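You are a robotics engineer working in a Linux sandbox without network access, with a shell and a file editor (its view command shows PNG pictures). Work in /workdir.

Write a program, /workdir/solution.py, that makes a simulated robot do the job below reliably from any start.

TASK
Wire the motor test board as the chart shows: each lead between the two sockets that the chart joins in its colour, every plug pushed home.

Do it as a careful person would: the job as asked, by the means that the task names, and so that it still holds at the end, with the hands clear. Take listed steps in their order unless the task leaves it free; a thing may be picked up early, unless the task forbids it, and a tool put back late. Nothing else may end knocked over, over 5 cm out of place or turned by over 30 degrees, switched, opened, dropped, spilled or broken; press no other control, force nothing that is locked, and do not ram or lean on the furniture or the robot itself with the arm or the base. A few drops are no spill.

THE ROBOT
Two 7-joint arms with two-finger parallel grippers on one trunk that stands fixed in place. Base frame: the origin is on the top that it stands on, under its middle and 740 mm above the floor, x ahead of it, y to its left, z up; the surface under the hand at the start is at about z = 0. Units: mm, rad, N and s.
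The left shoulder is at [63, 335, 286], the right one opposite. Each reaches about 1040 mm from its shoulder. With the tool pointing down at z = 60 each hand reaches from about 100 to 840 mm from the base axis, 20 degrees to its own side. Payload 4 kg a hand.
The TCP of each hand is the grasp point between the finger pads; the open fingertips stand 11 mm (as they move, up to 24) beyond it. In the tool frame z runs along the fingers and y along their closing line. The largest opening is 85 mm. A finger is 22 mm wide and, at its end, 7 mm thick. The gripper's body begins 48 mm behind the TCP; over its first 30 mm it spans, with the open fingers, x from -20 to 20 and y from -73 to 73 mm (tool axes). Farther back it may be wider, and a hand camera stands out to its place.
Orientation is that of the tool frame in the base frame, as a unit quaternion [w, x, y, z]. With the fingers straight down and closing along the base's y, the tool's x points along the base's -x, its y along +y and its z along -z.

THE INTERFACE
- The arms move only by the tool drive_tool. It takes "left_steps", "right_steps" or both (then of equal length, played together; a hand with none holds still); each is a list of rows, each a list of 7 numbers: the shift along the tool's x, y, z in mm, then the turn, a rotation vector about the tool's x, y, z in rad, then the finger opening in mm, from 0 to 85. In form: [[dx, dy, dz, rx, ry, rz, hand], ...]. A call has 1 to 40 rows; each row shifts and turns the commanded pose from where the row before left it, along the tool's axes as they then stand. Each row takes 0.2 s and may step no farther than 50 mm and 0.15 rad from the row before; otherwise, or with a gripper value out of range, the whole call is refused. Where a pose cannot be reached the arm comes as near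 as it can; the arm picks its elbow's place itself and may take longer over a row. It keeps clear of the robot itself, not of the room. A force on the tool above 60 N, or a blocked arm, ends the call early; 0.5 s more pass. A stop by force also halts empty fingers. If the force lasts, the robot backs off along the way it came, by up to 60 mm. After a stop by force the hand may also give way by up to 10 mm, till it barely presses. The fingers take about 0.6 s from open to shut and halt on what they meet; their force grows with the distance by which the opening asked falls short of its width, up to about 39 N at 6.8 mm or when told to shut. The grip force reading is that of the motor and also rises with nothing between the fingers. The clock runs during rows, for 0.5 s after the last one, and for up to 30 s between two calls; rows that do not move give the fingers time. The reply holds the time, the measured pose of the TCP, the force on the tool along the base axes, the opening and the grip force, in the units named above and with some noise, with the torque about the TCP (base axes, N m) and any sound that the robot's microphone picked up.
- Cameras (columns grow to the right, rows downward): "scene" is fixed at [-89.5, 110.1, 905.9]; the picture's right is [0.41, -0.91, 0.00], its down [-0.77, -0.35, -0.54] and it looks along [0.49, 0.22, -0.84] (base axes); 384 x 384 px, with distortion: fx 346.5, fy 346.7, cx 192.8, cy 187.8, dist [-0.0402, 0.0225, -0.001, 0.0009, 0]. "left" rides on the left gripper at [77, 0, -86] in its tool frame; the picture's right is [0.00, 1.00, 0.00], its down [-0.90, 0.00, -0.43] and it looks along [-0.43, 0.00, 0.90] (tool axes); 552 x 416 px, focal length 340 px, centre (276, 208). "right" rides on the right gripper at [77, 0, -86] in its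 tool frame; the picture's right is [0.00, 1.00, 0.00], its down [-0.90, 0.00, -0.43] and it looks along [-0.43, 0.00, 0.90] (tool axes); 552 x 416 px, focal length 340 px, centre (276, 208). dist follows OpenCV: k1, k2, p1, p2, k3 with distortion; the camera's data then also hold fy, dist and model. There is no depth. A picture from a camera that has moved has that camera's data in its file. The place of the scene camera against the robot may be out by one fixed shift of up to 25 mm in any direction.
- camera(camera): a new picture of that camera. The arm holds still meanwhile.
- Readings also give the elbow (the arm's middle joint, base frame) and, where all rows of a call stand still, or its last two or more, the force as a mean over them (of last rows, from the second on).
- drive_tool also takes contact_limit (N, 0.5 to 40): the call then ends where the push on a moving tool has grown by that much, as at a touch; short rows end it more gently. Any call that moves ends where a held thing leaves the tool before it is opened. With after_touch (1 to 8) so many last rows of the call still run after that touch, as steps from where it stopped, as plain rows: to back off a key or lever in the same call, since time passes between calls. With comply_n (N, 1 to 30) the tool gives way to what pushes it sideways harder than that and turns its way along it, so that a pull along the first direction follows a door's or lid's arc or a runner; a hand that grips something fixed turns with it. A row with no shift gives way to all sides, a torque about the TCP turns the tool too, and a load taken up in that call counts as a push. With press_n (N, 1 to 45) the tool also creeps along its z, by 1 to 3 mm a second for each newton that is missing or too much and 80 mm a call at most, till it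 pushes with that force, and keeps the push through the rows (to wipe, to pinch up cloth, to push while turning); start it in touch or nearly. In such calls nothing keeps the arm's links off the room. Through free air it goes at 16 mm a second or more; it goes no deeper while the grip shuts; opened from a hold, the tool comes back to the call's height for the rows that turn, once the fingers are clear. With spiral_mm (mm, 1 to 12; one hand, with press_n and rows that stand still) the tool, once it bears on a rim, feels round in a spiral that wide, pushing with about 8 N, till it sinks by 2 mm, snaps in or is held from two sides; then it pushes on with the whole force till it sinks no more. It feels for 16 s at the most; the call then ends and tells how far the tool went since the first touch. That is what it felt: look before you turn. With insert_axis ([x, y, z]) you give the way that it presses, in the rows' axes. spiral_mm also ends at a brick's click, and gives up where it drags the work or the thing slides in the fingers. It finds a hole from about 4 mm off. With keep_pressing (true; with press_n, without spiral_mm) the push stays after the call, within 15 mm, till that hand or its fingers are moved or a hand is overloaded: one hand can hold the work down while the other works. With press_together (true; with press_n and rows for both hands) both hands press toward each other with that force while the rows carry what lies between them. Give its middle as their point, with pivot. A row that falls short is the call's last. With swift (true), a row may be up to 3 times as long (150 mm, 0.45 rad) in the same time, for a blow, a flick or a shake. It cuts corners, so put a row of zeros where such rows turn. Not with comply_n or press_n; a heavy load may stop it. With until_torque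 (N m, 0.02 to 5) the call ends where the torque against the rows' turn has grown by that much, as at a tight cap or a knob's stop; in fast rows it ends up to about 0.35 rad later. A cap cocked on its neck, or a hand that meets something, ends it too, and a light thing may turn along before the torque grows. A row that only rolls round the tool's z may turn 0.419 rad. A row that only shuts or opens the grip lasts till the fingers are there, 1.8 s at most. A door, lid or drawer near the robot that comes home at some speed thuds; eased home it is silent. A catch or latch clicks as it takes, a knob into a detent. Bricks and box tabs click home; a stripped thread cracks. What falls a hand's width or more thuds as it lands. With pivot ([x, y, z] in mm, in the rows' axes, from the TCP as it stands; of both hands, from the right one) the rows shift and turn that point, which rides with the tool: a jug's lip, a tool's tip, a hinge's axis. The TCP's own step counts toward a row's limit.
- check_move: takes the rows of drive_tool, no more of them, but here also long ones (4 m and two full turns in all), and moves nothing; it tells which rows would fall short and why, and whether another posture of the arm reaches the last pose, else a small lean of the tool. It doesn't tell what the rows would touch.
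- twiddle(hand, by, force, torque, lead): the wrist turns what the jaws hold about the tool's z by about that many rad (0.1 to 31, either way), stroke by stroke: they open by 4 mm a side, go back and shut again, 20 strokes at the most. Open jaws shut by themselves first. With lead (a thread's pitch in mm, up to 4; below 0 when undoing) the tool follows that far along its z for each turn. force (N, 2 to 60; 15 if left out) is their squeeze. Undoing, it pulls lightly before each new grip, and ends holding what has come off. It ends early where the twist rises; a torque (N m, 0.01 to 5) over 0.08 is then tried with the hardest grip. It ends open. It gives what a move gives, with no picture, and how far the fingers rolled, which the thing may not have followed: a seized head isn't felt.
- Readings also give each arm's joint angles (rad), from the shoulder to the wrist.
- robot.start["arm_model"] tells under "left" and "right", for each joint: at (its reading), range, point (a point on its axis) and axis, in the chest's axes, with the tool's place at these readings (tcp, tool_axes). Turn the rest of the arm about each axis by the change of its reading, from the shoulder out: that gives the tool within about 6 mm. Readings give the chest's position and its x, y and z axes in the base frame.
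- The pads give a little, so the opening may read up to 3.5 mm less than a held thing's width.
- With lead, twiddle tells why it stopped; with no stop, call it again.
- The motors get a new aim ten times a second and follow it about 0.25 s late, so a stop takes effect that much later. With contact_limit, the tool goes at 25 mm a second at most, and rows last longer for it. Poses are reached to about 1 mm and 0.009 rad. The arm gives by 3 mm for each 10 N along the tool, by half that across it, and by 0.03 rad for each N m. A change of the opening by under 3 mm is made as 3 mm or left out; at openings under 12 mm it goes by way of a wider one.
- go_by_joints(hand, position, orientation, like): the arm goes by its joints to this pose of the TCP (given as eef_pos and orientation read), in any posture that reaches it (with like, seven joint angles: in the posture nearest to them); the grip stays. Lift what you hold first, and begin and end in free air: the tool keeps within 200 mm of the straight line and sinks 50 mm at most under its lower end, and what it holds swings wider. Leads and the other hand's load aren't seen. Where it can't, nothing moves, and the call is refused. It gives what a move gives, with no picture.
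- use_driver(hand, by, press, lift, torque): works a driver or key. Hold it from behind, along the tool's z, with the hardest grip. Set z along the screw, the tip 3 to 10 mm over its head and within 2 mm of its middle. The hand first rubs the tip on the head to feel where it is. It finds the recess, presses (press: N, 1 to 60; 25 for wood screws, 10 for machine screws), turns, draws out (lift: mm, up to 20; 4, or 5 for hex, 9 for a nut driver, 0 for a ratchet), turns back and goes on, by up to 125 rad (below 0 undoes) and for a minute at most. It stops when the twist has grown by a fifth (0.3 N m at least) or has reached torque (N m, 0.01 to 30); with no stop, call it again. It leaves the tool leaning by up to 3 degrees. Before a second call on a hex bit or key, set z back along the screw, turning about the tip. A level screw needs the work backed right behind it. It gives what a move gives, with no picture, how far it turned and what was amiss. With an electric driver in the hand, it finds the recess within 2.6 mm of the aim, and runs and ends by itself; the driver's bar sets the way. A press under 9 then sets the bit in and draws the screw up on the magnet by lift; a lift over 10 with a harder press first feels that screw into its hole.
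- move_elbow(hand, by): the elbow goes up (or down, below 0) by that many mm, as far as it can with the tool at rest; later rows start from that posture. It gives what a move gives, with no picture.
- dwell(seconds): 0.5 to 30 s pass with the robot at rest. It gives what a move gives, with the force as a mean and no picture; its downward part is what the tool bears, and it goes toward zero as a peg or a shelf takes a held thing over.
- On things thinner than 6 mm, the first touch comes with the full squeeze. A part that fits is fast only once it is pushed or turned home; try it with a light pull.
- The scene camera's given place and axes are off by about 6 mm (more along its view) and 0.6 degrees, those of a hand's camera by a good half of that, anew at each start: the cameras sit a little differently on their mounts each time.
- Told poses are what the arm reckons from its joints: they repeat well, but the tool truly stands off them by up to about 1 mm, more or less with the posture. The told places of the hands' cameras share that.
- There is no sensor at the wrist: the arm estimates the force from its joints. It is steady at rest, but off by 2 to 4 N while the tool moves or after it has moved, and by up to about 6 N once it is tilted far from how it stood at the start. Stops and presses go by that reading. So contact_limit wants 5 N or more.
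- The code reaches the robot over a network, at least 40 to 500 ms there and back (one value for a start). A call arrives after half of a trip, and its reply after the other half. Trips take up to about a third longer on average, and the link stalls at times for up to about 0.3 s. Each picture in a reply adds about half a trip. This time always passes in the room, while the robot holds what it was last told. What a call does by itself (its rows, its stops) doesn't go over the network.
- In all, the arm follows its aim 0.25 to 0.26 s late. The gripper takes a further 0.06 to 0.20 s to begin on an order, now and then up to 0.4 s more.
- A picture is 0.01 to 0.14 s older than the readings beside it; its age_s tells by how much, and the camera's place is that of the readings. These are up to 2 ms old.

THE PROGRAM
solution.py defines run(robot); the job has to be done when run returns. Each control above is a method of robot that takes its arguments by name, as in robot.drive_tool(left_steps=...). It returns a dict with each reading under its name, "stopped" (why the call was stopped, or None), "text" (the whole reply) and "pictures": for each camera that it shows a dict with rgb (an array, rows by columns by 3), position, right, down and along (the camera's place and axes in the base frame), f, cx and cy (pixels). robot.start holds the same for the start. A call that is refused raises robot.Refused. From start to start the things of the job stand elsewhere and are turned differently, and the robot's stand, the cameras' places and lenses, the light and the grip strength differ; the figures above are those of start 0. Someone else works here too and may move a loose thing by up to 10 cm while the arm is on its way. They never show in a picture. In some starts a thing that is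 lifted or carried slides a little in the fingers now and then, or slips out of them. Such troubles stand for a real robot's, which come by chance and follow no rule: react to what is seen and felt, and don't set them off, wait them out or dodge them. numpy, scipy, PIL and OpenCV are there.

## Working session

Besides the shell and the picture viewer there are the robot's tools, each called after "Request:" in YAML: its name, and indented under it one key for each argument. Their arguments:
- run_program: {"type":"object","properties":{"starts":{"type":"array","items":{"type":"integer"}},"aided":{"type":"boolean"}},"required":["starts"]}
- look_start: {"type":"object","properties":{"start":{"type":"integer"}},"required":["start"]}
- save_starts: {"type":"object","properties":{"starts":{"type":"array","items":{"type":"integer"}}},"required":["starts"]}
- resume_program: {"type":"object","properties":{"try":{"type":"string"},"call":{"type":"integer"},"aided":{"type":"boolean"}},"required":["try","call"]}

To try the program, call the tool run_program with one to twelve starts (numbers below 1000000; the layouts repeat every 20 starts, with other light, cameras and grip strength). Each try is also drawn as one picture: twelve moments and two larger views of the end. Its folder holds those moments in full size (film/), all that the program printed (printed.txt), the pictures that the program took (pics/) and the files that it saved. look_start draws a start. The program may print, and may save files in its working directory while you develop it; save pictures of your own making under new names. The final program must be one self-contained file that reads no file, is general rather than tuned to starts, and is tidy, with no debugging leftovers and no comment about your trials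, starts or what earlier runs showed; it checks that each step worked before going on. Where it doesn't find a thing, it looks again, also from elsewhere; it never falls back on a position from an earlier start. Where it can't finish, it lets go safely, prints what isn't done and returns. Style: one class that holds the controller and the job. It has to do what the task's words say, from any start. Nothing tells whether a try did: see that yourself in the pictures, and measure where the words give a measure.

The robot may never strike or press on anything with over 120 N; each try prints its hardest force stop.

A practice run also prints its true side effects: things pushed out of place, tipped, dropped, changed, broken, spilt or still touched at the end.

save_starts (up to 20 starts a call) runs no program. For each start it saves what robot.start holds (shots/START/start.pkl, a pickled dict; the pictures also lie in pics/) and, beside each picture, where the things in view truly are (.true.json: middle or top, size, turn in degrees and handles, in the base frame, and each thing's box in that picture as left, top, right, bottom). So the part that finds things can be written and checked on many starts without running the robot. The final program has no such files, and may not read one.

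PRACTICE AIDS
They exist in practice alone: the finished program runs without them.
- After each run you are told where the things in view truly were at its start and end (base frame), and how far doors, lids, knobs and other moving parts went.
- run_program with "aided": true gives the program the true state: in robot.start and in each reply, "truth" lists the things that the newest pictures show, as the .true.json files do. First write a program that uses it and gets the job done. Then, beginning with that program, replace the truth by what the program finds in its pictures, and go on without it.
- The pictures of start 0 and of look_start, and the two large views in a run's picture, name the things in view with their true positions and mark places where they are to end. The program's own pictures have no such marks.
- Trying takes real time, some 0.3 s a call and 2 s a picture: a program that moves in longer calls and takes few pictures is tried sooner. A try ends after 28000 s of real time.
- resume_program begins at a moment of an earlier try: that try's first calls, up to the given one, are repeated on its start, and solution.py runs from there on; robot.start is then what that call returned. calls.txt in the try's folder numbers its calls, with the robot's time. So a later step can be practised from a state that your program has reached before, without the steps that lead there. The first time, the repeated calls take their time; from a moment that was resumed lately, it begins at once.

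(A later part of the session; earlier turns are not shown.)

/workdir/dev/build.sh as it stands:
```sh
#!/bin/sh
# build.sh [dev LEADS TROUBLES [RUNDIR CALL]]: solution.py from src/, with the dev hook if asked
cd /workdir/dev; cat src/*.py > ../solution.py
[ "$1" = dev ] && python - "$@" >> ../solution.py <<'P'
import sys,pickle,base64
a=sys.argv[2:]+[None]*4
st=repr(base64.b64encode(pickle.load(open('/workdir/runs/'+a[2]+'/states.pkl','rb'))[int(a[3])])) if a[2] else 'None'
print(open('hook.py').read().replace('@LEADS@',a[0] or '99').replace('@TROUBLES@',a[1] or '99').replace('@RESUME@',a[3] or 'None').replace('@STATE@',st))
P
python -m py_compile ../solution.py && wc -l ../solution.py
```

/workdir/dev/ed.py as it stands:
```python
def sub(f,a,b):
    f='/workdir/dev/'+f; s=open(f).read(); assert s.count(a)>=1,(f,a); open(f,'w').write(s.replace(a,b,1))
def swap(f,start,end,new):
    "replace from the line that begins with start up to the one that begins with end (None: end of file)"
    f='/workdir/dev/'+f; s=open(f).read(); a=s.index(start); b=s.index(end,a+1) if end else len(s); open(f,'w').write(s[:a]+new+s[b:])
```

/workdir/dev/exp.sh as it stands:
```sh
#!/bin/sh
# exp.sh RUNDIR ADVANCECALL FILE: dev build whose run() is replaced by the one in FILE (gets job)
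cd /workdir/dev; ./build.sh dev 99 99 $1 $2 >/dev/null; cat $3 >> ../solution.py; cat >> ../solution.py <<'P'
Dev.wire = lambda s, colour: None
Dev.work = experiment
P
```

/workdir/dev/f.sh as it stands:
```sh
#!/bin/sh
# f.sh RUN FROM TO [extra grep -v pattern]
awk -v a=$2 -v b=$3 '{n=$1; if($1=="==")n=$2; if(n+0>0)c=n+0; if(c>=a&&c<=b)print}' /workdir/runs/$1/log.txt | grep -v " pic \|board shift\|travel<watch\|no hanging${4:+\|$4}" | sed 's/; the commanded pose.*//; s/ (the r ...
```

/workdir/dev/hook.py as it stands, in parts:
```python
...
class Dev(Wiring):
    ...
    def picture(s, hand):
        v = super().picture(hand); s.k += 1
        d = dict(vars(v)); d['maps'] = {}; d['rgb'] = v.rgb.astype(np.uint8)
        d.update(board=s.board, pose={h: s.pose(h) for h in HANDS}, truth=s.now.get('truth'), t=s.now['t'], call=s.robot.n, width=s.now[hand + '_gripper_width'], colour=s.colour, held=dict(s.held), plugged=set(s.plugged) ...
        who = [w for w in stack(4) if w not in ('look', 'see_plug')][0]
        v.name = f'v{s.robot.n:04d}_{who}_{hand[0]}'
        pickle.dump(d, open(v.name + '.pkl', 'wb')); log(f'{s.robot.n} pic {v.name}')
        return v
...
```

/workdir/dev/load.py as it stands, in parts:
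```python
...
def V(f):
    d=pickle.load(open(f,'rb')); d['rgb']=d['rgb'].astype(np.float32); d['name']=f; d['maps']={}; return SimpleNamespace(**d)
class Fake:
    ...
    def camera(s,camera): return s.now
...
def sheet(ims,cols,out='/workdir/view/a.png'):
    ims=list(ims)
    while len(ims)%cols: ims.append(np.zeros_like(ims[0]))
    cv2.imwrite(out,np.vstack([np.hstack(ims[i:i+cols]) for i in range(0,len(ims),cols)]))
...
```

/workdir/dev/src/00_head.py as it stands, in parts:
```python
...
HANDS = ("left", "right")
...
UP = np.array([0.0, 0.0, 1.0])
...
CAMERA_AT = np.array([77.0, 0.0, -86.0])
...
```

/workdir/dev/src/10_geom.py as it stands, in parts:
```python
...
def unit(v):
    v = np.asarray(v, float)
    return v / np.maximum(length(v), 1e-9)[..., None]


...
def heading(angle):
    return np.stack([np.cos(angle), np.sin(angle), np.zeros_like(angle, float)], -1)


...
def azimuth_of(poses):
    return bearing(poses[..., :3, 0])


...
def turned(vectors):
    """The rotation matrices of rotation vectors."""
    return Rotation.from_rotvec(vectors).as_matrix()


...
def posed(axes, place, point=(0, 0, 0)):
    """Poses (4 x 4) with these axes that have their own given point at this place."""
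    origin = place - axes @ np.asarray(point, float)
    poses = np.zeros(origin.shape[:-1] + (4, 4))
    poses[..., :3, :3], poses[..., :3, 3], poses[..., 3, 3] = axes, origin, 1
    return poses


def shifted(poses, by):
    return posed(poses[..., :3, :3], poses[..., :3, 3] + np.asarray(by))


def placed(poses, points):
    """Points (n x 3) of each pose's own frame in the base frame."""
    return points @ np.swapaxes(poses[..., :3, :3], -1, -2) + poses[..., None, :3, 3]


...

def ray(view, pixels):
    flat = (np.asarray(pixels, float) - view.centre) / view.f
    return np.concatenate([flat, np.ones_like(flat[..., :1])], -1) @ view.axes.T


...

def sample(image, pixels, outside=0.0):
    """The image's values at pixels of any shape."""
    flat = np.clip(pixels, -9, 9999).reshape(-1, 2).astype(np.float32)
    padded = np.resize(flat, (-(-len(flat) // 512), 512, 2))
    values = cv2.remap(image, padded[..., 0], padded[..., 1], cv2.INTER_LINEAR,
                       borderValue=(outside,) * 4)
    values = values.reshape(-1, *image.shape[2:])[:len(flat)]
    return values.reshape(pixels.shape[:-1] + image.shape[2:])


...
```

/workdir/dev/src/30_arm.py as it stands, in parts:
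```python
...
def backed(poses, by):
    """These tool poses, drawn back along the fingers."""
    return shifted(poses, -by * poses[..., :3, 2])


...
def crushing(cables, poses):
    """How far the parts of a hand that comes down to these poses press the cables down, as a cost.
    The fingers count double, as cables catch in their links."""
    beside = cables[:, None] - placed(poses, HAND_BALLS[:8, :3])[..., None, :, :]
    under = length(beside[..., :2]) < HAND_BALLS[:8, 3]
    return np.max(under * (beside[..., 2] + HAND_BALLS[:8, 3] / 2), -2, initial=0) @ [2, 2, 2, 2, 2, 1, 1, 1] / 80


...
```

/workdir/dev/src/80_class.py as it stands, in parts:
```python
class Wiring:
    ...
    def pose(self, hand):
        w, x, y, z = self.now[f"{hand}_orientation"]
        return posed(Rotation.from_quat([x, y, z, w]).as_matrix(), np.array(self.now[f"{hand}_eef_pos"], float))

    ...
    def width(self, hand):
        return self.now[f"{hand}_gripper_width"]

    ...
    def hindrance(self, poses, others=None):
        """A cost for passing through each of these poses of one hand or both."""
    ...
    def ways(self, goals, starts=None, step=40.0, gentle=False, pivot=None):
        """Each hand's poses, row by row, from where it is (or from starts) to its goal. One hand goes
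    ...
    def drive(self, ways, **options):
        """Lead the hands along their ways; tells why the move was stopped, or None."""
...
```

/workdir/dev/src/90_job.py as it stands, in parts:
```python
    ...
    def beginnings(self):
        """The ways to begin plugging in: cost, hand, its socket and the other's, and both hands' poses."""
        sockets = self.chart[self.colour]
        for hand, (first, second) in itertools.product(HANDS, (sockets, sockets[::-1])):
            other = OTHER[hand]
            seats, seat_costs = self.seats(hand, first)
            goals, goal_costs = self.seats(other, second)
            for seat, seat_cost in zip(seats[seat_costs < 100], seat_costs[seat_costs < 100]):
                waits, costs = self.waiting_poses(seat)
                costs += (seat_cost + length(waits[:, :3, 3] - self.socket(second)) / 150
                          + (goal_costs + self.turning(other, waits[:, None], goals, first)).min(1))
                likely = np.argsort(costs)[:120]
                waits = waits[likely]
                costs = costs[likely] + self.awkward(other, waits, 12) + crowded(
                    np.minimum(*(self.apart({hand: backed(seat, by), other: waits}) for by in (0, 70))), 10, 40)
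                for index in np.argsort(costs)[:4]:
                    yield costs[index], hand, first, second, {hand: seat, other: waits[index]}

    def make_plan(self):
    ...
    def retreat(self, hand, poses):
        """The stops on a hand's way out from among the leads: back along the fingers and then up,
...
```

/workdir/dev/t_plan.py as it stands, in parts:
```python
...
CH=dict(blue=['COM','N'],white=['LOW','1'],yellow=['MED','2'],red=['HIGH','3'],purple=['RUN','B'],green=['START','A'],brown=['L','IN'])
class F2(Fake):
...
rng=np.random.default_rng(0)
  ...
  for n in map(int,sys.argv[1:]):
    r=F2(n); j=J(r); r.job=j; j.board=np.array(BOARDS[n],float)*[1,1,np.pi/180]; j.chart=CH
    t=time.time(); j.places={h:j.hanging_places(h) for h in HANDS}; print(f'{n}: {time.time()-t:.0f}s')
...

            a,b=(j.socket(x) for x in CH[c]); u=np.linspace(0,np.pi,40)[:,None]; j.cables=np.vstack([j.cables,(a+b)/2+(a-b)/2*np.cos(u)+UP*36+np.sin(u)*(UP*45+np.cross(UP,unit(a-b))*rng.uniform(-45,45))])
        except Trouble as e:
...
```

```bash
cd /workdir/dev && export OMP_NUM_THREADS=1 && python - <<'P'
from ed import *
sub('src/30_arm.py','''    The fingers count double, as cables catch in their links."""''','''    The fingers count double, as cables catch in their links, and the camera most, as it hooks them."""''')
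sub('src/30_arm.py','[2, 2, 2, 2, 2, 1, 1, 1] / 80','[2, 2, 2, 2, 2, 1, 1, 6] / 80')
P
(timeout 550 python t_plan.py 3 5 16 4 > /tmp/a.txt 2>&1 &) ; timeout 550 python t_plan.py 0 2 14 19 > /tmp/b.txt 2>&1; sleep 5; cat /tmp/a.txt /tmp/b.txt | cut -c1-130
```

```text
3: 7s
  yellow l:2 az50 k0.0 z188 r:MED az120 k0.0 z188 c5.2 rows307 ease0.10 3s/1
  red r:3 az0 k0.2 z188 l:HIGH az-120 k0.0 z188 c9.6 rows385 ease0.13 6s/4
  white r:1 az-50 k0.0 z188 l:LOW az70 k0.0 z188 c2.9 rows298 ease0.11 6s/3
  purple r:B az-30 k0.0 z188 l:RUN az-120 k0.0 z191 c5.3 rows357 ease0.03 7s/4
  green l:A az70 k1.7 z188 r:START az-50 k0.0 z188 c4.9 rows291 ease0.19 5s/2
  blue l:N az40 k0.0 z188 r:COM az20 k0.0 z180 c3.5 rows240 ease0.03 6s/1
  brown l:IN az45 k0.1 z188 r:L az80 k0.0 z176 c5.2 rows321 ease0.04 8s/3
5: 8s
  yellow l:2 az60 k0.0 z188 r:MED az120 k0.0 z188 c5.0 rows323 ease0.14 3s/1
  red l:HIGH az-150 k0.2 z188 r:3 az100 k0.0 z188 c6.5 rows344 ease0.01 6s/3
  white r:1 az-70 k0.0 z188 l:LOW az80 k0.0 z188 c2.1 rows310 ease0.18 7s/4
  purple l:B az5 k0.0 z188 r:RUN az-80 k0.0 z188 c5.0 rows268 ease0.10 5s/1
  green r:START az-80 k0.0 z188 l:A az80 k1.7 z188 c4.2 rows270 ease0.13 6s/1
  blue r:N az-70 k0.0 z188 l:COM az50 k0.0 z188 c3.1 rows290 ease0.18 7s/2
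  brown l:L az30 k0.0 z188 r:IN az-40 k0.2 z188 c4.3 rows305 ease0.18 11s/5
16: 7s
  yellow l:2 az50 k0.0 z188 r:MED az120 k0.0 z188 c5.2 rows334 ease0.04 4s/2
  red NONE213 NONE273 NONE215 NONE261 r:HIGH az160 k2.1 z185 l:3 az60 k0.0 z188 c11.5 rows441 ease0.05 14s/11
  white r:1 az-45 k0.0 z188 l:LOW az70 k0.0 z188 c3.3 rows312 ease0.00 7s/4
  purple r:B az-30 k0.0 z188 l:RUN az-130 k0.0 z155 c6.0 rows337 ease0.02 8s/4
  green l:A az0 k1.3 z188 r:START az-60 k0.0 z188 c5.8 rows272 ease0.10 5s/1
  blue l:N az50 k0.0 z188 r:COM az40 k0.0 z176 c3.2 rows317 ease0.01 10s/4
  brown l:IN az50 k0.0 z188 r:L az80 k0.0 z188 c4.5 rows357 ease0.14 10s/5
4: 8s
  yellow l:2 az60 k0.0 z188 r:MED az120 k0.0 z188 c5.2 rows357 ease0.04 4s/2
  red NONE264 NONE281 l:HIGH az-170 k1.1 z182 r:3 az90 k0.0 z188 c8.8 rows434 ease0.03 9s/7
  white r:1 az-50 k0.0 z188 l:LOW az70 k0.0 z188 c2.6 rows241 ease0.25 4s/1
0: 7s
  yellow r:2 az-45 k0.0 z188 l:MED az115 k0.0 z188 c4.4 rows293 ease0.24 3s/0
  red r:HIGH az-135 k0.0 z188 l:3 az105 k0.0 z188 c5.5 rows293 ease0.11 4s/1
  white r:1 az-45 k0.1 z188 l:LOW az95 k0.0 z188 c3.2 rows278 ease0.18 4s/1
  purple r:B az-25 k0.0 z188 l:RUN az-95 k0.0 z188 c4.6 rows290 ease0.19 6s/2
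  green l:A az105 k0.2 z188 r:START az-35 k0.0 z188 c2.9 rows277 ease0.24 5s/1
  blue r:N az-65 k1.9 z188 l:COM az95 k0.0 z188 c5.9 rows292 ease0.06 7s/3
  brown r:IN az-45 k1.9 z188 l:L az105 k0.0 z188 c4.8 rows302 ease0.18 9s/3
2: 7s
  yellow r:2 az25 k0.0 z188 l:MED az115 k0.0 z188 c4.8 rows260 ease0.11 3s/0
  red r:HIGH az-125 k0.0 z182 l:3 az85 k0.0 z188 c5.9 rows250 ease0.10 4s/1
  white r:1 az-35 k0.2 z188 l:LOW az85 k0.0 z188 c3.7 rows267 ease0.14 4s/1
  purple r:B az-15 k0.0 z188 l:RUN az-95 k0.0 z191 c4.8 rows316 ease0.18 6s/3
  green l:A az100 k0.0 z188 r:START az-35 k0.0 z188 c3.9 rows275 ease0.16 6s/2
  blue l:N az135 k0.0 z188 r:COM az-15 k0.0 z187 c3.1 rows325 ease0.18 10s/5
  brown r:IN az5 k1.0 z188 l:L az125 k0.0 z188 c4.0 rows334 ease0.06 11s/6
14: 7s
  yellow r:2 az-55 k0.0 z188 l:MED az125 k0.0 z188 c4.4 rows285 ease0.22 3s/0
  red NONE0 TROUBLE no free way for the right hand travel<pick c7.1 rows15 ease0.50 2s/0
  white r:1 az-45 k0.0 z188 l:LOW az95 k0.0 z188 c3.1 rows286 ease0.07 4s/1
  purple r:B az-25 k0.0 z188 l:RUN az-85 k0.0 z188 c5.1 rows288 ease0.19 5s/1
  green l:A az105 k0.0 z188 r:START az-35 k0.0 z188 c3.0 rows253 ease0.22 5s/1
  blue l:COM az115 k0.0 z188 r:N az-65 k0.0 z188 c5.6 rows338 ease0.01 10s/5
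  brown r:IN az-55 k0.0 z188 l:L az125 k0.0 z188 c3.6 rows259 ease0.08 9s/3
19: 7s
  yellow r:2 az-55 k0.0 z188 l:MED az125 k0.0 z188 c4.0 rows302 ease0.22 3s/1
  red r:HIGH az-125 k0.0 z188 l:3 az85 k0.0 z188 c6.6 rows388 ease0.03 4s/2
  white r:1 az-50 k0.8 z188 l:LOW az95 k0.0 z188 c4.6 rows254 ease0.01 5s/2
  purple r:B az-35 k0.0 z188 l:RUN az-95 k0.0 z188 c4.4 rows312 ease0.22 6s/2
  green l:A az145 k1.4 z188 r:START az-35 k0.0 z188 c4.3 rows279 ease0.23 6s/2
  blue r:N az-60 k0.4 z188 l:COM az105 k0.0 z188 c6.2 rows297 ease0.00 9s/4
  brown r:IN az-55 k2.4 z188 l:L az125 k0.0 z188 c5.3 rows260 ease0.12 9s/3
```

```bash
cd /workdir/dev && cat > x_ret.py <<'P'

def experiment(s):
    hand = min(HANDS, key=lambda h: s.pose(h)[2, 3]); s.opening = {h: 0.0 if s.width(h) < 14 else 19.0 for h in HANDS}; s.held = {}
    seat = s.pose(hand)
    def go(name, goal, limit):
        r = s.drive(s.ways({hand: goal}, step=5), contact_limit=limit); P = s.pose(hand); A = P[:3, :3]
        print(name, r and r[11:18], (P[:3, 3] - seat[:3, 3]) @ seat[:3, :3], f'z{P[2,3]:.0f} F', np.array(s.now[hand + '_force']) @ A, 'T', 10 * np.array(s.now[hand + '_ft_torque']) @ A)
        return r
    r = go('back', backed(seat, 150), 15)
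    s.picture(hand); p = s.robot.camera(camera='scene')['pictures']['scene']; cv2.imwrite('hooked.png', np.asarray(p['rgb'])[:, :, ::-1])
    for by in (30, 55, 80):
        if not r: break
        go(f'away{by}', shifted(backed(seat, 25), -by * heading(azimuth_of(seat))), 15)
        r = go('up', shifted(s.pose(hand), 90 * UP), 15)
        s.picture(hand)
P
./exp.sh 025_start45 317 x_ret.py
```

```text
(no output)
```

Request:
resume_program:
  try: "025_start45"
  call: 328
  aided: true

```text
start 45: the program ran to its end; ended at 784 s after 12 calls; force stops 0; side effects: purple lead b is still touched; red lead is still touched; purple lead is still touched; picture: runs/026_start45/film.png
truly, at the start (base frame, mm): blue lead middle [261.0, 157.0, 3.0]; blue plug middle [146.0, 129.0, 6.0], turned 109.0 degrees; blue plug middle [379.0, 174.0, 6.0], turned 97.0 degrees; brown lead middle [344.0, 264.0, 3.0]; brown plug middle [225.0, 260.0, 6.0], turned 92.0 degrees; brown plug middle [463.0, 269.0, 6.0], turned 92.0 degrees; white lead middle [298.0, -181.0, 3.0]; white plug middle [180.0, -170.0, 6.0], turned 84.0 degrees; white plug middle [417.0, -182.0, 6.0], turned 92.0 degrees; yellow lead middle [304.0, 209.0, 3.0]; yellow plug middle [185.0, 202.0, 6.0], turned 94.0 degrees; yellow plug middle [423.0, 218.0, 6.0], turned 94.0 degrees; red lead middle [421.0, -197.0, 3.0]; red plug middle [302.0, -194.0, 6.0], turned 89.0 degrees; red plug middle [540.0, -200.0, 6.0], turned 89.0 degrees; green lead middle [434.0, 292.0, 3.0]
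truly, at the end (base frame, mm): blue lead middle [261.0, 157.0, 3.0]; blue plug middle [146.0, 129.0, 6.0], turned 109.0 degrees; brown lead middle [344.0, 264.0, 3.0]; brown plug middle [225.0, 260.0, 6.0], turned 92.0 degrees; white plug middle [372.0, 60.0, 41.0], turned -23.0 degrees; white plug middle [302.0, -18.0, 41.0], turned 10.0 degrees; yellow lead middle [333.0, 1.0, 87.0]; red lead middle [326.0, -5.0, 99.0]; red plug middle [371.0, -20.0, 41.0], turned 91.0 degrees; green lead middle [434.0, 292.0, 3.0]; green plug middle [318.0, 318.0, 6.0], turned 78.0 degrees; green plug middle [550.0, 267.0, 6.0], turned 78.0 degrees; purple lead middle [297.0, -126.0, 149.0]; purple plug middle [302.0, -105.0, 41.0], turned -19.0 degrees; purple plug middle [313.0, -170.0, 164.0], turned 10.0 degrees
back row 11  [  5.1   0.5 -31.7] z85 F [ 3.6 -0.2  6.5] T [ -1.4 -10.2  -3. ]
away30 None [-24.2   0.   -9.1] z82 F [4.4 0.4 1.5] T [ -1.9 -10.1  -1. ]
up row 5 ( [-30.3   2.  -17.7] z92 F [6.1 0.3 3.4] T [ -1.6 -11.6  -0.6]
away55 None [-43.3  -1.    5.4] z80 F [10.7  0.7  2.2] T [ -1.2 -16.1  -0.9]
up row 5 ( [-47.4   0.3  -4.2] z90 F [4.4 0.9 1.5] T [-3.4 -6.7 -1.1]
away80 row 6 ( [-53.9  -0.2  12.3] z79 F [ 8.8 -0.5  0.4] T [ -1.9 -10.9  -1.7]
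up row 6 ( [-56.6   4.2  -2.3] z93 F [8.5 1.4 1.9] T [ -3.  -12.6  -0.8]
end t 783.4 wall 54 calls 329 plugged 6
```

```bash
cd /workdir/dev && python - <<'P'
from load import *
R='/workdir/runs/026_start45/'
h=cv2.imread(R+'hooked.png'); 
ims=[V(f).rgb.astype(np.uint8)[:,:,::-1] for f in sorted(glob.glob(R+'v*.pkl'))]
print(sorted(glob.glob(R+'film/*')))
e=cv2.imread(sorted(glob.glob(R+'film/*'))[-1]); print(e.shape)
sheet([cv2.resize(h[60:300,130:384],(552,416))]+ims+[cv2.resize(e,(552,416))],3)
P
```

```text
['/workdir/runs/026_start45/film/00_0s.png', '/workdir/runs/026_start45/film/01_24s.png', '/workdir/runs/026_start45/film/02_66s.png', '/workdir/runs/026_start45/film/03_102s.png', '/workdir/runs/026_start45/film/04_134s.png', '/workdir/runs/026_start45/film/05_170s.png', '/workdir/runs/026_start45/film/06_252s.png', '/workdir/runs/026_start45/film/07_319s.png', '/workdir/runs/026_start45/film/08_403s.png', '/workdir/runs/026_start45/film/09_509s.png', '/workdir/runs/026_start45/film/10_705s.png', '/workdir/runs/026_start45/film/11_784s.png']
(400, 640, 3)
```

View /workdir/runs/026_start45/film.png

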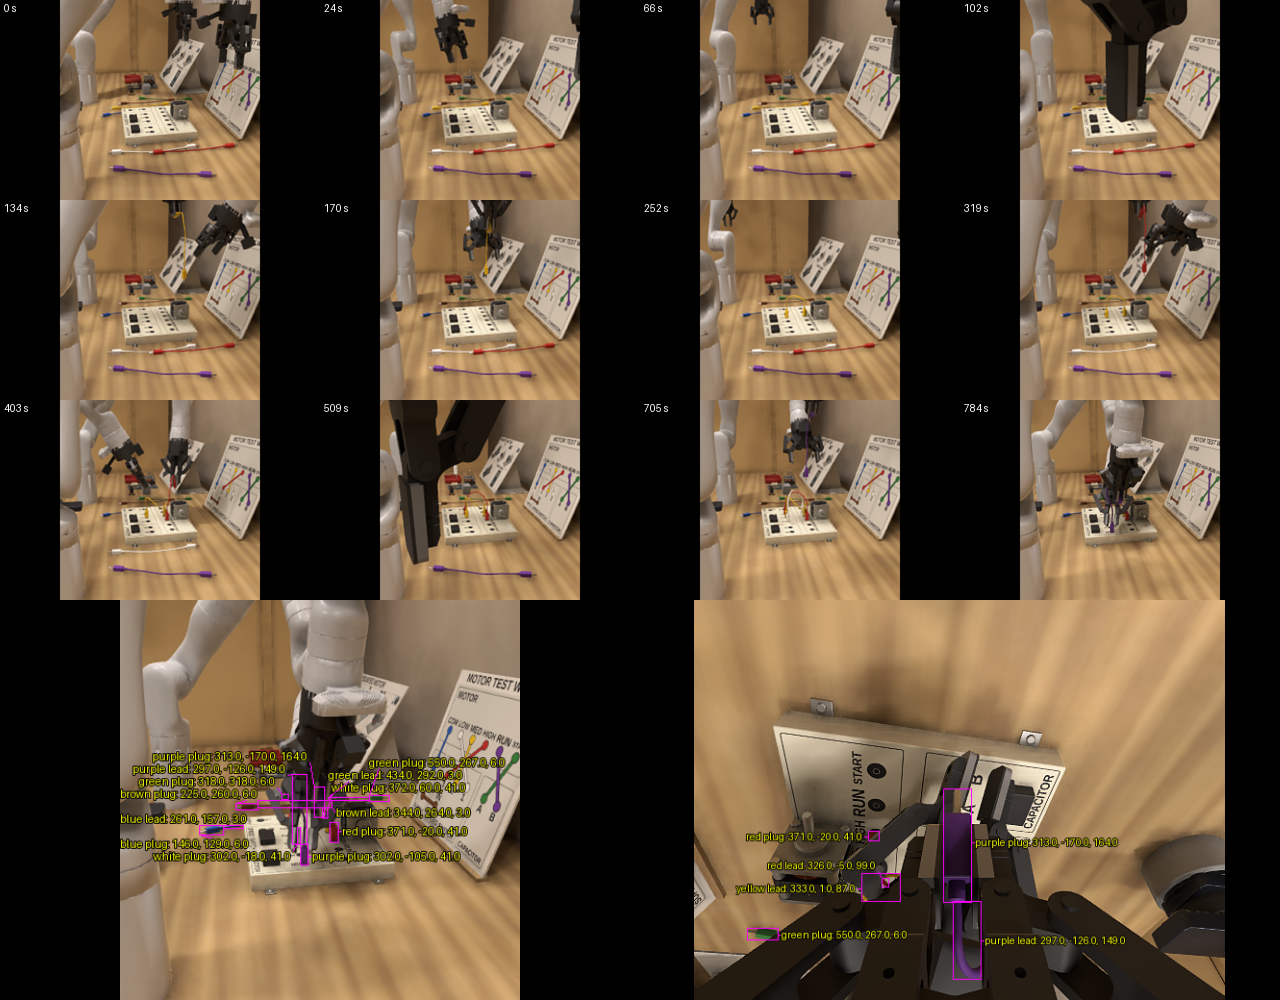

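```bash
cd /workdir/dev && cat > x_ret.py <<'P'

def experiment(s):
    hand = min(HANDS, key=lambda h: s.pose(h)[2, 3]); s.opening = {h: 0.0 if s.width(h) < 14 else 19.0 for h in HANDS}; s.held = {}
    seat = s.pose(hand)
    def go(name, goal, limit):
        r = s.drive(s.ways({hand: goal}, step=5), contact_limit=limit); P = s.pose(hand); A = P[:3, :3]
        print(name, r and r[11:18], (P[:3, 3] - seat[:3, 3]) @ seat[:3, :3], f'z{P[2,3]:.0f} F', np.array(s.now[hand + '_force']) @ A, 'T', 10 * np.array(s.now[hand + '_ft_torque']) @ A)
        return r
    r = go('back', backed(seat, 150), 15)
    for tip, by in ((0.35, 30), (0.35, 60), (0.55, 60)):
        if not r: break
        cam = placed(seat, CAMERA_AT[None])[0]
        tipped = posed(seat[:3, :3] @ turned([0, -tip, 0]), cam + 5 * UP, CAMERA_AT)
        print('lean', np.degrees(np.arccos(-tipped[2, 2])), s.hindrance({hand: tipped}))
        go(f'tip{tip}', tipped, 15)
        go(f'away{by}', shifted(tipped, -by * heading(azimuth_of(seat))), 15)
        r = go('up', shifted(s.pose(hand), 70 * UP), 15)
    s.picture(hand)
P
./exp.sh 025_start45 317 x_ret.py
```

```text
(no output)
```

Request:
resume_program:
  try: "025_start45"
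  call: 328
  aided: false

```text
start 45: the program ran to its end; ended at 794 s after 11 calls; force stops 0; side effects: purple lead b is still touched; yellow lead is still touched; red lead is still touched; purple lead is still touched; picture: runs/027_start45/film.png
truly, at the start (base frame, mm): blue lead middle [261.0, 157.0, 3.0]; blue plug middle [146.0, 129.0, 6.0], turned 109.0 degrees; blue plug middle [379.0, 174.0, 6.0], turned 97.0 degrees; brown lead middle [344.0, 264.0, 3.0]; brown plug middle [225.0, 260.0, 6.0], turned 92.0 degrees; brown plug middle [463.0, 269.0, 6.0], turned 92.0 degrees; white lead middle [298.0, -181.0, 3.0]; white plug middle [180.0, -170.0, 6.0], turned 84.0 degrees; white plug middle [417.0, -182.0, 6.0], turned 92.0 degrees; yellow lead middle [304.0, 209.0, 3.0]; yellow plug middle [185.0, 202.0, 6.0], turned 94.0 degrees; yellow plug middle [423.0, 218.0, 6.0], turned 94.0 degrees; red lead middle [421.0, -197.0, 3.0]; red plug middle [302.0, -194.0, 6.0], turned 89.0 degrees; red plug middle [540.0, -200.0, 6.0], turned 89.0 degrees; green lead middle [434.0, 292.0, 3.0]
truly, at the end (base frame, mm): blue lead middle [261.0, 157.0, 3.0]; blue plug middle [146.0, 129.0, 6.0], turned 109.0 degrees; brown lead middle [344.0, 264.0, 3.0]; brown plug middle [225.0, 260.0, 6.0], turned 92.0 degrees; brown plug middle [463.0, 269.0, 6.0], turned 92.0 degrees; white lead middle [328.0, 25.0, 103.0]; white plug middle [372.0, 60.0, 41.0], turned -23.0 degrees; white plug middle [302.0, -18.0, 41.0], turned 10.0 degrees; yellow lead middle [332.0, -8.0, 87.0]; yellow plug middle [372.0, 20.0, 41.0], turned 29.0 degrees; yellow plug middle [302.0, 17.0, 41.0], turned 150.0 degrees; red lead middle [329.0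, -4.0, 100.0]; red plug middle [371.0, -20.0, 41.0], turned 92.0 degrees; green lead middle [434.0, 292.0, 3.0]; green plug middle [550.0, 267.0, 6.0], turned 78.0 degrees; purple lead middle [302.0, -118.0, 151.0]
back row 11  [  5.4   0.7 -32.1] z85 F [ 3.4 -0.4  6.6] T [ -1.9 -10.7  -3. ]
lean 52.52653722711847 4.7191580871478305
tip0.35 None [-26.9   0.2 -36. ] z106 F [ 4.1 -0.8 -0. ] T [-2.8 -7.8  0.1]
away30 None [-52.7   0.4 -19.5] z106 F [4.3 0.4 0.1] T [-1.9 -8.1 -1.8]
up row 9 ( [-65.6   3.6 -44.6] z134 F [ 7.3 -1.5  1.5] T [ -5.9 -11.9  -0.3]
lean 52.52653722711847 4.7191580871478305
tip0.35 None [-27.4  -0.8 -37.4] z107 F [2.8 0.8 0. ] T [-2.2 -6.5 -1.4]
away60 None [-77.    1.3  -2.8] z105 F [ 7.1 -0.4 -2.2] T [-2.1 -9.6 -0.8]
up row 6 ( [-80.    6.2 -17.9] z119 F [ 9.6  0.2 -0.7] T [ -3.8 -14.1  -1.1]
lean 63.98569117837903 5.0362898941127066
tip0.55 None [-39.3  -1.9 -57.4] z131 F [3.6 0.5 0.2] T [-2.9 -8.8  0. ]
away60 None [-86.    0.3 -24.3] z128 F [ 3.8 -0.7 -2.7] T [-4.1 -6.5 -0.1]
up row 7 ( [-90.5   3.1 -41. ] z144 F [ 8.   0.7 -2. ] T [ -4.2 -11.1  -1.2]
end t 793.4 wall 78 calls 328 plugged 6
```

```bash
cd /workdir/dev && W=240 ./f.sh 025_start43 168 216 | sed 's/stopped in row/row/; s/the force on the tool changed by as much as was asked/limit/'
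```

```text
   close_in sup0.56 at [291.9  77.2 209.5] pin [-21.  -19.5 -49.6] ERR [ 0.8 -0.8 -0.1] tilt 30/31
169 t=377  grip<take l=1 | [306.1  91.5 218.7] F[2.8 2.3 2.4] w12.0
   check_hold sup0.54 at [291.5  75.9 209.6] pin [-20.6 -19.3 -49.9] ERR [-0.5 -1.1  0. ] tilt 30/31
   hold left [-2.   0.9 23.1] slant 32.4 ok=True
171 t=379  take<attempt l=5 r=5 | [331.7 119.6 319.9] F[-1.4 -0.2 -2. ] w12.0 | [232.1  20.6 319.3] F[1.1 0.4 0.1] w12.0
== 171 advance red held=['right', 'left'] plugged=['2', 'MED']
   column [ 3.8 -9.2  0. ]
172 t=382  carry<plug_first l=7 r=7 | [371.5  16.1 279.7] F[0.4 2.2 1.2] w12.0 | [310.2 -69.4 186.9] F[ 0.9  0.5 -0.4] w12.0
   check_hold sup0.57 at [367.7   8.5 258.4] pin [  8.3  15.  -54.7] ERR [-0.9 -1.7 -0.4] tilt 17/16
   hold left [-2.9  0.6 22.7] slant 32.0 ok=True
   check_hold sup0.57 at [324.3 -69.1 169.7] pin [ -4.6  -0.1 -57.1] ERR [ 1.1  0.8 -0.3] tilt 5/6
   hold right [-2.8  0.3 22.1] slant 36.8 ok=True
175 t=384  plug_first<attempt r=8 l=8 | [373.6  10.8 166.4] F[1.1 0.6 0.8] w12.0 | [309.8 -76.7  81.9] F[ 1.8 -0.4  0.2] w12.0
176 t=386  hover<set_in r=2 | [306.5 -68.5  79.2] F[ 2.7  0.2 -0.7] w12.0
   check_hold sup0.25 at [321.4 -69.3  63.6] pin [ -0.3   0.8 -57.3] ERR [ 0.4  0.8 -0.4] tilt 1/1
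   hold right [-2.6  0.  21.4] slant 37.2 ok=True
178 t=387  hover<set_in r=1 | [307.9 -68.2  78.8] F[ 1.1 -0.5  0.2] w12.0
179 t=388  set_in<insert r=6 contact_limit=6 | [308.1 -68.3  68.1] F[2.  0.3 3.8] w12.0
180 t=390  press<push_home r=6 press_n=26 | [307.7 -68.6  59.3] F[-1.4 -0.8 26.2] w12.0 TXT heard: snap
181 t=392  grip<leave r=1 | [307.7 -68.6  59.2] F[2.4 0.9 1.1] w18.8
   proud -0.2 sup0.00 at [322.2 -69.4  43.8] pin [ -0.   -0.  -57.3] ERR [ 0.2  0.6 -0.2] tilt 0/0
183 t=395  withdraw<leave r=8 contact_limit=15 | [271.3 -66.6  98.6] F[ 3.   0.7 -0.8] w18.8
== 183 advance red held=['left'] plugged=['2', 'HIGH', 'MED']
   check_hold sup0.52 at [369.7   3.4 144.7] pin [  8.7  14.  -54.9] ERR [ 0.1 -1.9 -1.2] tilt 17/16
   hold left [-2.5  0.5 23.2] slant 31.8 ok=True
185 t=406  travel<rest r=40 | [ 211.4 -635.8  357.3] F[0.5 1.  0.4] w18.8 TXT heard: pop
186 t=407  travel<rest r=3 | [ 143.2 -661.1  357.6] F[ 1.8  0.3 -0.4] w18.8
187 t=412  plug_second<attempt l=19 | [258.6  14.7  84.3] F[0.  0.3 2.3] w12.0
188 t=413 move_elbow raise_elbows<insert hand=left by=24.90694040624578 | [258.6  14.6  84.8] F[-0.4  1.2  1.3] w12.0
189 t=414  hover<set_in l=1 | [258.8  15.7  80.8] F[-0.2  1.3  2.9] w12.0
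   check_hold sup0.50 at [252.3   3.3  62.6] pin [ -0.6  -0.1 -57.3] ERR [-0.7 -1.7 -0.4] tilt 1/1
   hold left [-2.2  0.7 22.9] slant 31.6 ok=True
191 t=415  hover<set_in l=1 | [258.9  14.   81.4] F[0.5 3.1 1.4] w12.0
192 t=417  set_in<insert l=6 contact_limit=6 | [258.1  13.6  71.5] F[0.  1.6 4.1] w12.0 STOP row 6 (left hand): limit; the commanded p
193 t=419  press<push_home l=6 press_n=26 | [258.3  13.2  62.1] F[-1.8  4.3 25.4] w12.0 TXT heard: snap
194 t=420  grip<leave l=1 | [258.4  13.3  62. ] F[0.  1.6 3.6] w18.8
   proud -0.2 sup0.00 at [252.2   2.6  43.8] pin [ -0.   -0.  -57.3] ERR [ 0.2  0.6 -0.2] tilt 0/1
196 t=428  withdraw<leave l=17 contact_limit=15 | [297.9  81.9 182.5] F[-0.5 -0.6 -1.6] w18.8
197 t=432  travel<rest l=16 | [405.5 535.5 356.2] F[ 1.8 -0.8  0. ] w18.8
== 197 advance red held=[] plugged=['2', '3', 'HIGH', 'MED']
198 t=433  travel<rest r=3 | [  57.2 -735.5  355.4] F[1.  0.2 0.2] w18.8
199 t=435 move_elbow raise_elbows<travel hand=right by=29.236302539484427 | [  57.7 -735.1  355.8] F[ 2.   0.9 -0.4] w18.8
200 t=440  travel<look l=22 | [ 253.8 -137.9  221. ] F[-1.1  1.5  1.7] w85.2
202 t=443  travel<look l=8 | [243.2 -28.6 231.7] F[2.1 0.1 1.9] w85.2
204 t=452  travel<look l=37 | [274.7  51.1 220.6] F[-1.1  0.9  0.1] w85.2
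   closer HIGH home (np.float64(3.0898167913742585), np.float64(-0.25))
206 t=454  travel<look l=4 | [375.  -27.4 193.9] F[-1.1  0.4 -1.7] w85.2
208 t=463  travel<look l=34 | [ 284.8 -121.9  194.1] F[0.2 0.9 0.8] w85.2
209 t=465 move_elbow raise_elbows<travel hand=left by=57.59913266565684 | [ 284.3 -122.1  194.1] F[-1.3  0.8  0.1] w85.2
   inspect 2:-0.2 MED:0.0 3:-0.2 363
== 210 advance red held=[] plugged=['2', '3', 'MED']
211 t=474  travel<regrip l=27 | [307.4  76.6 187.2] F[-0.9 -0.9  1.1] w23.6
212 t=481  regrip<unplug l=32 contact_limit=12 | [259.5  13.5  61.8] F[ 2.   1.3 -0.1] w23.6
213 t=483  grip<regrip l=1 | [259.5  13.3  62.2] F[1.8 1.4 0.5] w12.0
214 t=487  unplug<attempt l=18 | [260.3  13.7  96.4] F[-0.3  0.6 -1. ] w12.0 TXT heard: pop
   check_hold sup0.52 at [252.5   2.1  78.2] pin [  0.3  -0.  -57.3] ERR [ 0.5 -0.9  0.2] tilt 0/1
   hold left [-2.4  0.5 22.9] slant 31.7 ok=True
216 t=493  rise<attempt l=22 | [259.5  13.8 315.2] F[ 0.6  0.6 -0.8] w12.0
== 216 advance red held=['left'] plugged=['2', 'MED']
```

```bash
cd /workdir/dev && export OMP_NUM_THREADS=1 && python - <<'P'
from ed import *
sub('src/90_job.py','''                for index in np.argsort(costs)[:4]:
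                    yield costs[index], hand, first, second, {hand: seat, other: waits[index]}
''','''                for index in np.argsort(costs)[:min(4, np.sum(costs < 50))]:
                    poses = {hand: seat, other: waits[index]}
                    stuck = max(170 - self.retreat(hand, poses)[-1][hand][2, 3], 0) / 25
                    yield costs[index] + stuck, hand, first, second, poses
''')
P
(N=7 timeout 550 python t_plan.py 3 4 > /tmp/a.txt 2>&1 &) ; N=4 timeout 550 python t_plan.py 16 5 2 > /tmp/b.txt 2>&1; sleep 5; cat /tmp/a.txt /tmp/b.txt | cut -c1-130
```

```text
3: 8s
  yellow l:2 az50 k0.0 z188 r:MED az120 k0.0 z188 c5.2 rows307 ease0.10 4s/1
  red r:3 az0 k0.2 z188 l:HIGH az-120 k0.0 z188 c9.6 rows385 ease0.13 8s/5
  white r:1 az-50 k0.0 z188 l:LOW az70 k0.0 z188 c2.9 rows298 ease0.11 7s/4
  purple r:B az-30 k0.0 z188 l:RUN az-120 k0.0 z191 c5.3 rows357 ease0.03 9s/5
  green l:A az70 k1.7 z188 r:START az-50 k0.0 z188 c4.9 rows291 ease0.19 6s/2
  blue l:N az40 k0.0 z188 r:COM az20 k0.0 z180 c3.5 rows240 ease0.03 9s/1
  brown l:IN az45 k0.1 z188 r:L az80 k0.0 z176 c5.2 rows321 ease0.04 10s/3
4: 9s
  yellow l:2 az60 k0.0 z188 r:MED az120 k0.0 z188 c5.2 rows309 ease0.13 4s/1
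  red l:HIGH az-180 k1.1 z182 r:3 az90 k0.0 z188 c8.7 rows340 ease0.05 6s/3
  white r:1 az-50 k0.0 z188 l:LOW az70 k0.0 z188 c2.6 rows298 ease0.22 8s/3
  purple l:B az20 k0.0 z188 r:RUN az-80 k0.0 z188 c5.3 rows315 ease0.03 8s/4
  green l:A az70 k3.9 z188 r:START az-50 k0.0 z188 c6.8 rows263 ease0.24 6s/1
16: 8s
  yellow l:2 az50 k0.0 z188 r:MED az120 k0.0 z188 c5.2 rows337 ease0.09 5s/2
  red r:HIGH az160 k0.2 z185 l:3 az70 k0.9 z188 c10.6 rows465 ease0.05 11s/8
  white r:1 az-50 k0.0 z188 l:LOW az70 k0.0 z188 c3.3 rows338 ease0.03 8s/4
  purple r:B az-30 k0.0 z188 l:RUN az-130 k0.0 z155 c6.0 rows292 ease0.03 6s/2
5: 9s
  yellow l:2 az60 k0.0 z188 r:MED az120 k0.0 z188 c5.0 rows310 ease0.08 4s/1
  red l:HIGH az-160 k0.0 z191 r:3 az100 k0.0 z188 c6.0 rows376 ease0.01 10s/6
  white r:1 az-70 k0.0 z188 l:LOW az80 k0.0 z188 c2.1 rows264 ease0.18 6s/2
  purple l:B az5 k0.0 z188 r:RUN az-80 k0.0 z188 c5.0 rows304 ease0.14 7s/2
2: 7s
  yellow r:2 az25 k0.0 z188 l:MED az115 k0.0 z188 c4.8 rows284 ease0.11 4s/1
  red r:HIGH az-125 k0.0 z182 l:3 az85 k0.0 z188 c5.9 rows262 ease0.00 5s/1
  white r:1 az-25 k0.1 z188 l:LOW az95 k0.0 z188 c3.2 rows288 ease0.18 5s/2
  purple r:B az-15 k0.0 z188 l:RUN az-95 k0.0 z191 c4.8 rows318 ease0.18 7s/3
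```

```bash
cd /workdir/dev && export OMP_NUM_THREADS=1 && python - <<'P'
from ed import *
sub('t_plan.py',"np.sin(u)*(UP*45+np.cross(UP,unit(a-b))*rng.uniform(-45,45))","np.sin(u)*68*(UP*np.cos(f:=FL[c])+np.cross(UP,unit(a-b))*np.sin(f))")
sub('t_plan.py',"    r=F2(n);","    FL=dict(zip(CH,np.random.default_rng(n).uniform(-.6,.6,7))); r=F2(n);")
P
cat > /tmp/o.sh <<'P'
cd /workdir/dev
O="$1" python t_plan.py 3 5 4 0 14 2>&1 | awk '/^[0-9]/{printf "\n%s ",$1; next} {gsub(/NONE[0-9]+ /,""); if($0~/TROUBLE/) printf "%s:T ",$1; else printf "%s%s/%s,%s%s/%s %s; ",$2,substr($3,3),substr($4,2),$6,substr($7,3),substr($8,2),$10}' > /tmp/o_$2.txt
P
(sh /tmp/o.sh "yellow red white purple green blue brown" 1 &) ; sh /tmp/o.sh "brown yellow red white green purple blue" 2; sleep 20; cat /tmp/o_1.txt; echo; cat /tmp/o_2.txt
```

```text
3: l:250/0.0,r:MED120/0.0 c5.2; r:HIGH160/0.7,l:360/0.0 c9.6; r:1-50/0.4,l:LOW70/0.0 c3.3; r:B-30/0.0,l:RUN-120/0.0 c5.3; l:A-5/0.8,r:START-60/0.0 c6.0; l:N40/0.0,r:COM20/0.0 c3.5; r:IN-40/0.7,l:L10/0.4 c5.4; 
5: l:260/0.0,r:MED120/0.0 c5.0; l:HIGH-160/0.8,r:3100/0.0 c6.8; r:1-70/0.0,l:LOW80/0.0 c2.1; r:B-60/0.0,l:RUN-110/0.0 c4.5; l:A0/1.3,r:START-60/0.0 c5.2; l:N60/0.0,r:COM-20/0.0 c3.4; r:L-80/0.0,l:IN-110/0.0 c4.8; 
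4: l:260/0.0,r:MED120/0.0 c5.2; l:HIGH-180/0.0,r:390/0.0 c7.6; r:1-60/1.4,l:LOW60/0.0 c4.1; l:B60/0.0,r:RUN-80/0.0 c4.7; l:A80/3.2,r:START-40/0.0 c6.5; l:N60/0.0,r:COM20/0.0 c3.3; l:IN70/0.0,r:L90/0.0 c4.2; 
0: r:2-45/0.0,l:MED115/0.0 c4.4; r:HIGH-120/1.2,l:385/0.0 c7.1; l:LOW85/0.0,r:1-115/0.0 c4.8; r:B-25/0.0,l:RUN-95/0.0 c4.6; l:A105/2.0,r:START-35/0.0 c4.7; l:COM105/0.0,r:N-105/0.0 c5.9; l:L85/0.0,r:IN-115/0.0 c5.3; 
14: r:2-55/0.0,l:MED125/0.0 c4.4; r:HIGH-125/0.0,l:3115/0.0 c7.1; r:1-45/0.1,l:LOW95/0.0 c3.2; r:B-25/0.0,l:RUN-85/0.0 c5.1; l:A95/0.3,r:START-35/0.0 c3.3; l:COM115/0.0,r:N-65/1.4 c7.0; r:IN-85/0.2,l:L95/0.0 c7.4; 

3: l:L30/0.0,r:IN-40/0.0 c3.4; l:250/0.0,r:MED120/0.0 c5.2; r:HIGH160/0.7,l:360/0.0 c9.6; r:1-50/0.4,l:LOW70/0.0 c3.3; r:A-40/0.0,l:START30/0.0 c3.8; r:RUN160/3.2,l:B-10/1.8 c14.4; l:N40/0.0,r:COM20/0.0 c3.5; 
5: l:L30/0.0,r:IN-60/0.0 c2.8; l:260/0.0,r:MED120/0.0 c5.0; l:HIGH-160/0.8,r:370/0.0 c7.3; r:1-70/0.0,l:LOW80/0.0 c2.1; r:A-60/0.0,l:START30/0.0 c3.4; l:RUN-160/2.5,r:B-70/0.0 c9.4; l:N60/0.0,r:COM-20/0.0 c3.4; 
4: r:IN-40/0.0,l:L50/0.0 c3.1; l:260/0.0,r:MED120/0.0 c5.2; l:HIGH-180/0.0,r:390/0.0 c7.6; r:1-60/1.4,l:LOW60/0.0 c4.1; r:A-50/0.0,l:START30/0.0 c3.9; l:RUN160/2.8,r:B-70/0.0 c11.2; l:N60/0.0,r:COM20/0.0 c3.3; 
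0: r:IN-45/0.0,l:L105/0.0 c2.7; r:2-45/0.0,l:MED115/0.0 c4.4; r:HIGH-120/1.2,l:365/0.0 c7.5; l:LOW85/0.0,r:1-115/0.0 c4.8; l:A75/0.5,r:START-35/0.0 c3.4; r:B-35/0.3,l:RUN165/3.8 c10.8; l:COM105/0.0,r:N-105/0.8 c6.7; 
14: r:IN-55/0.0,l:L125/0.0 c3.4; r:2-55/0.0,l:MED125/0.0 c4.4; r:HIGH-125/0.0,l:385/0.0 c7.5; r:1-45/0.1,l:LOW95/0.0 c3.2; l:A95/0.3,r:START-35/0.0 c3.3; r:B-40/0.7,l:RUN165/3.3 c11.2; l:COM115/0.0,r:N-65/1.4 c7.0; 
```

```bash
cd /workdir/dev && ./build.sh && python - <<'P'
import ast,re,collections
src=open('/workdir/solution.py').read(); t=ast.parse(src)
defs=[]
for n in ast.walk(t):
    if isinstance(n,(ast.FunctionDef,ast.ClassDef)): defs.append(n.name)
for n in t.body:
    if isinstance(n,ast.Assign):
        for x in ast.walk(n.targets[0]):
            if isinstance(x,ast.Name): defs.append(x.id)
    if isinstance(n,(ast.Import,ast.ImportFrom)): defs+= [a.asname or a.name for a in n.names]
uses=collections.Counter()
for n in ast.walk(t):
    if isinstance(n,ast.Name) and isinstance(n.ctx,ast.Load): uses[n.id]+=1
    if isinstance(n,ast.Attribute) and isinstance(n.ctx,ast.Load): uses[n.attr]+=1
print('unused',[d for d in defs if not uses[d]])
print('attrs',{n.attr for n in ast.walk(t) if isinstance(n,ast.Attribute) and isinstance(n.ctx,ast.Store) and not uses[n.attr]})
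for f in ast.walk(t):
    if isinstance(f,ast.FunctionDef):
        loads={n.id for n in ast.walk(f) if isinstance(n,ast.Name) and isinstance(n.ctx,ast.Load)}
        st={n.id for n in ast.walk(f) if isinstance(n,ast.Name) and isinstance(n.ctx,ast.Store)}|{a.arg for a in f.args.args}
        u=st-loads-{'_','self'}
        if u: print(f.name,u)
print(max(map(len,src.split('\n'))), sum(len(l)>130 for l in src.split('\n')))
P
```

```text
1895 ../solution.py
unused ['on_level', 'run', '__init__']
attrs set()
143 5
```

```bash
cd /workdir/dev && python - <<'P'
from ed import *
s=open('src/10_geom.py').read()
a=s.index('def ray(view'); b=s.index('def sample(')
open('extra_geom.py','w').write(s[a:b])
open('src/10_geom.py','w').write(s[:a]+s[b:])
P
./build.sh dev 99 14; du -sh /workdir/runs; df -h /workdir | tail -1
```

```text
2010 ../solution.py
7.6G	/workdir/runs
/dev/vda        252G  9.3G   72G  12% /
```

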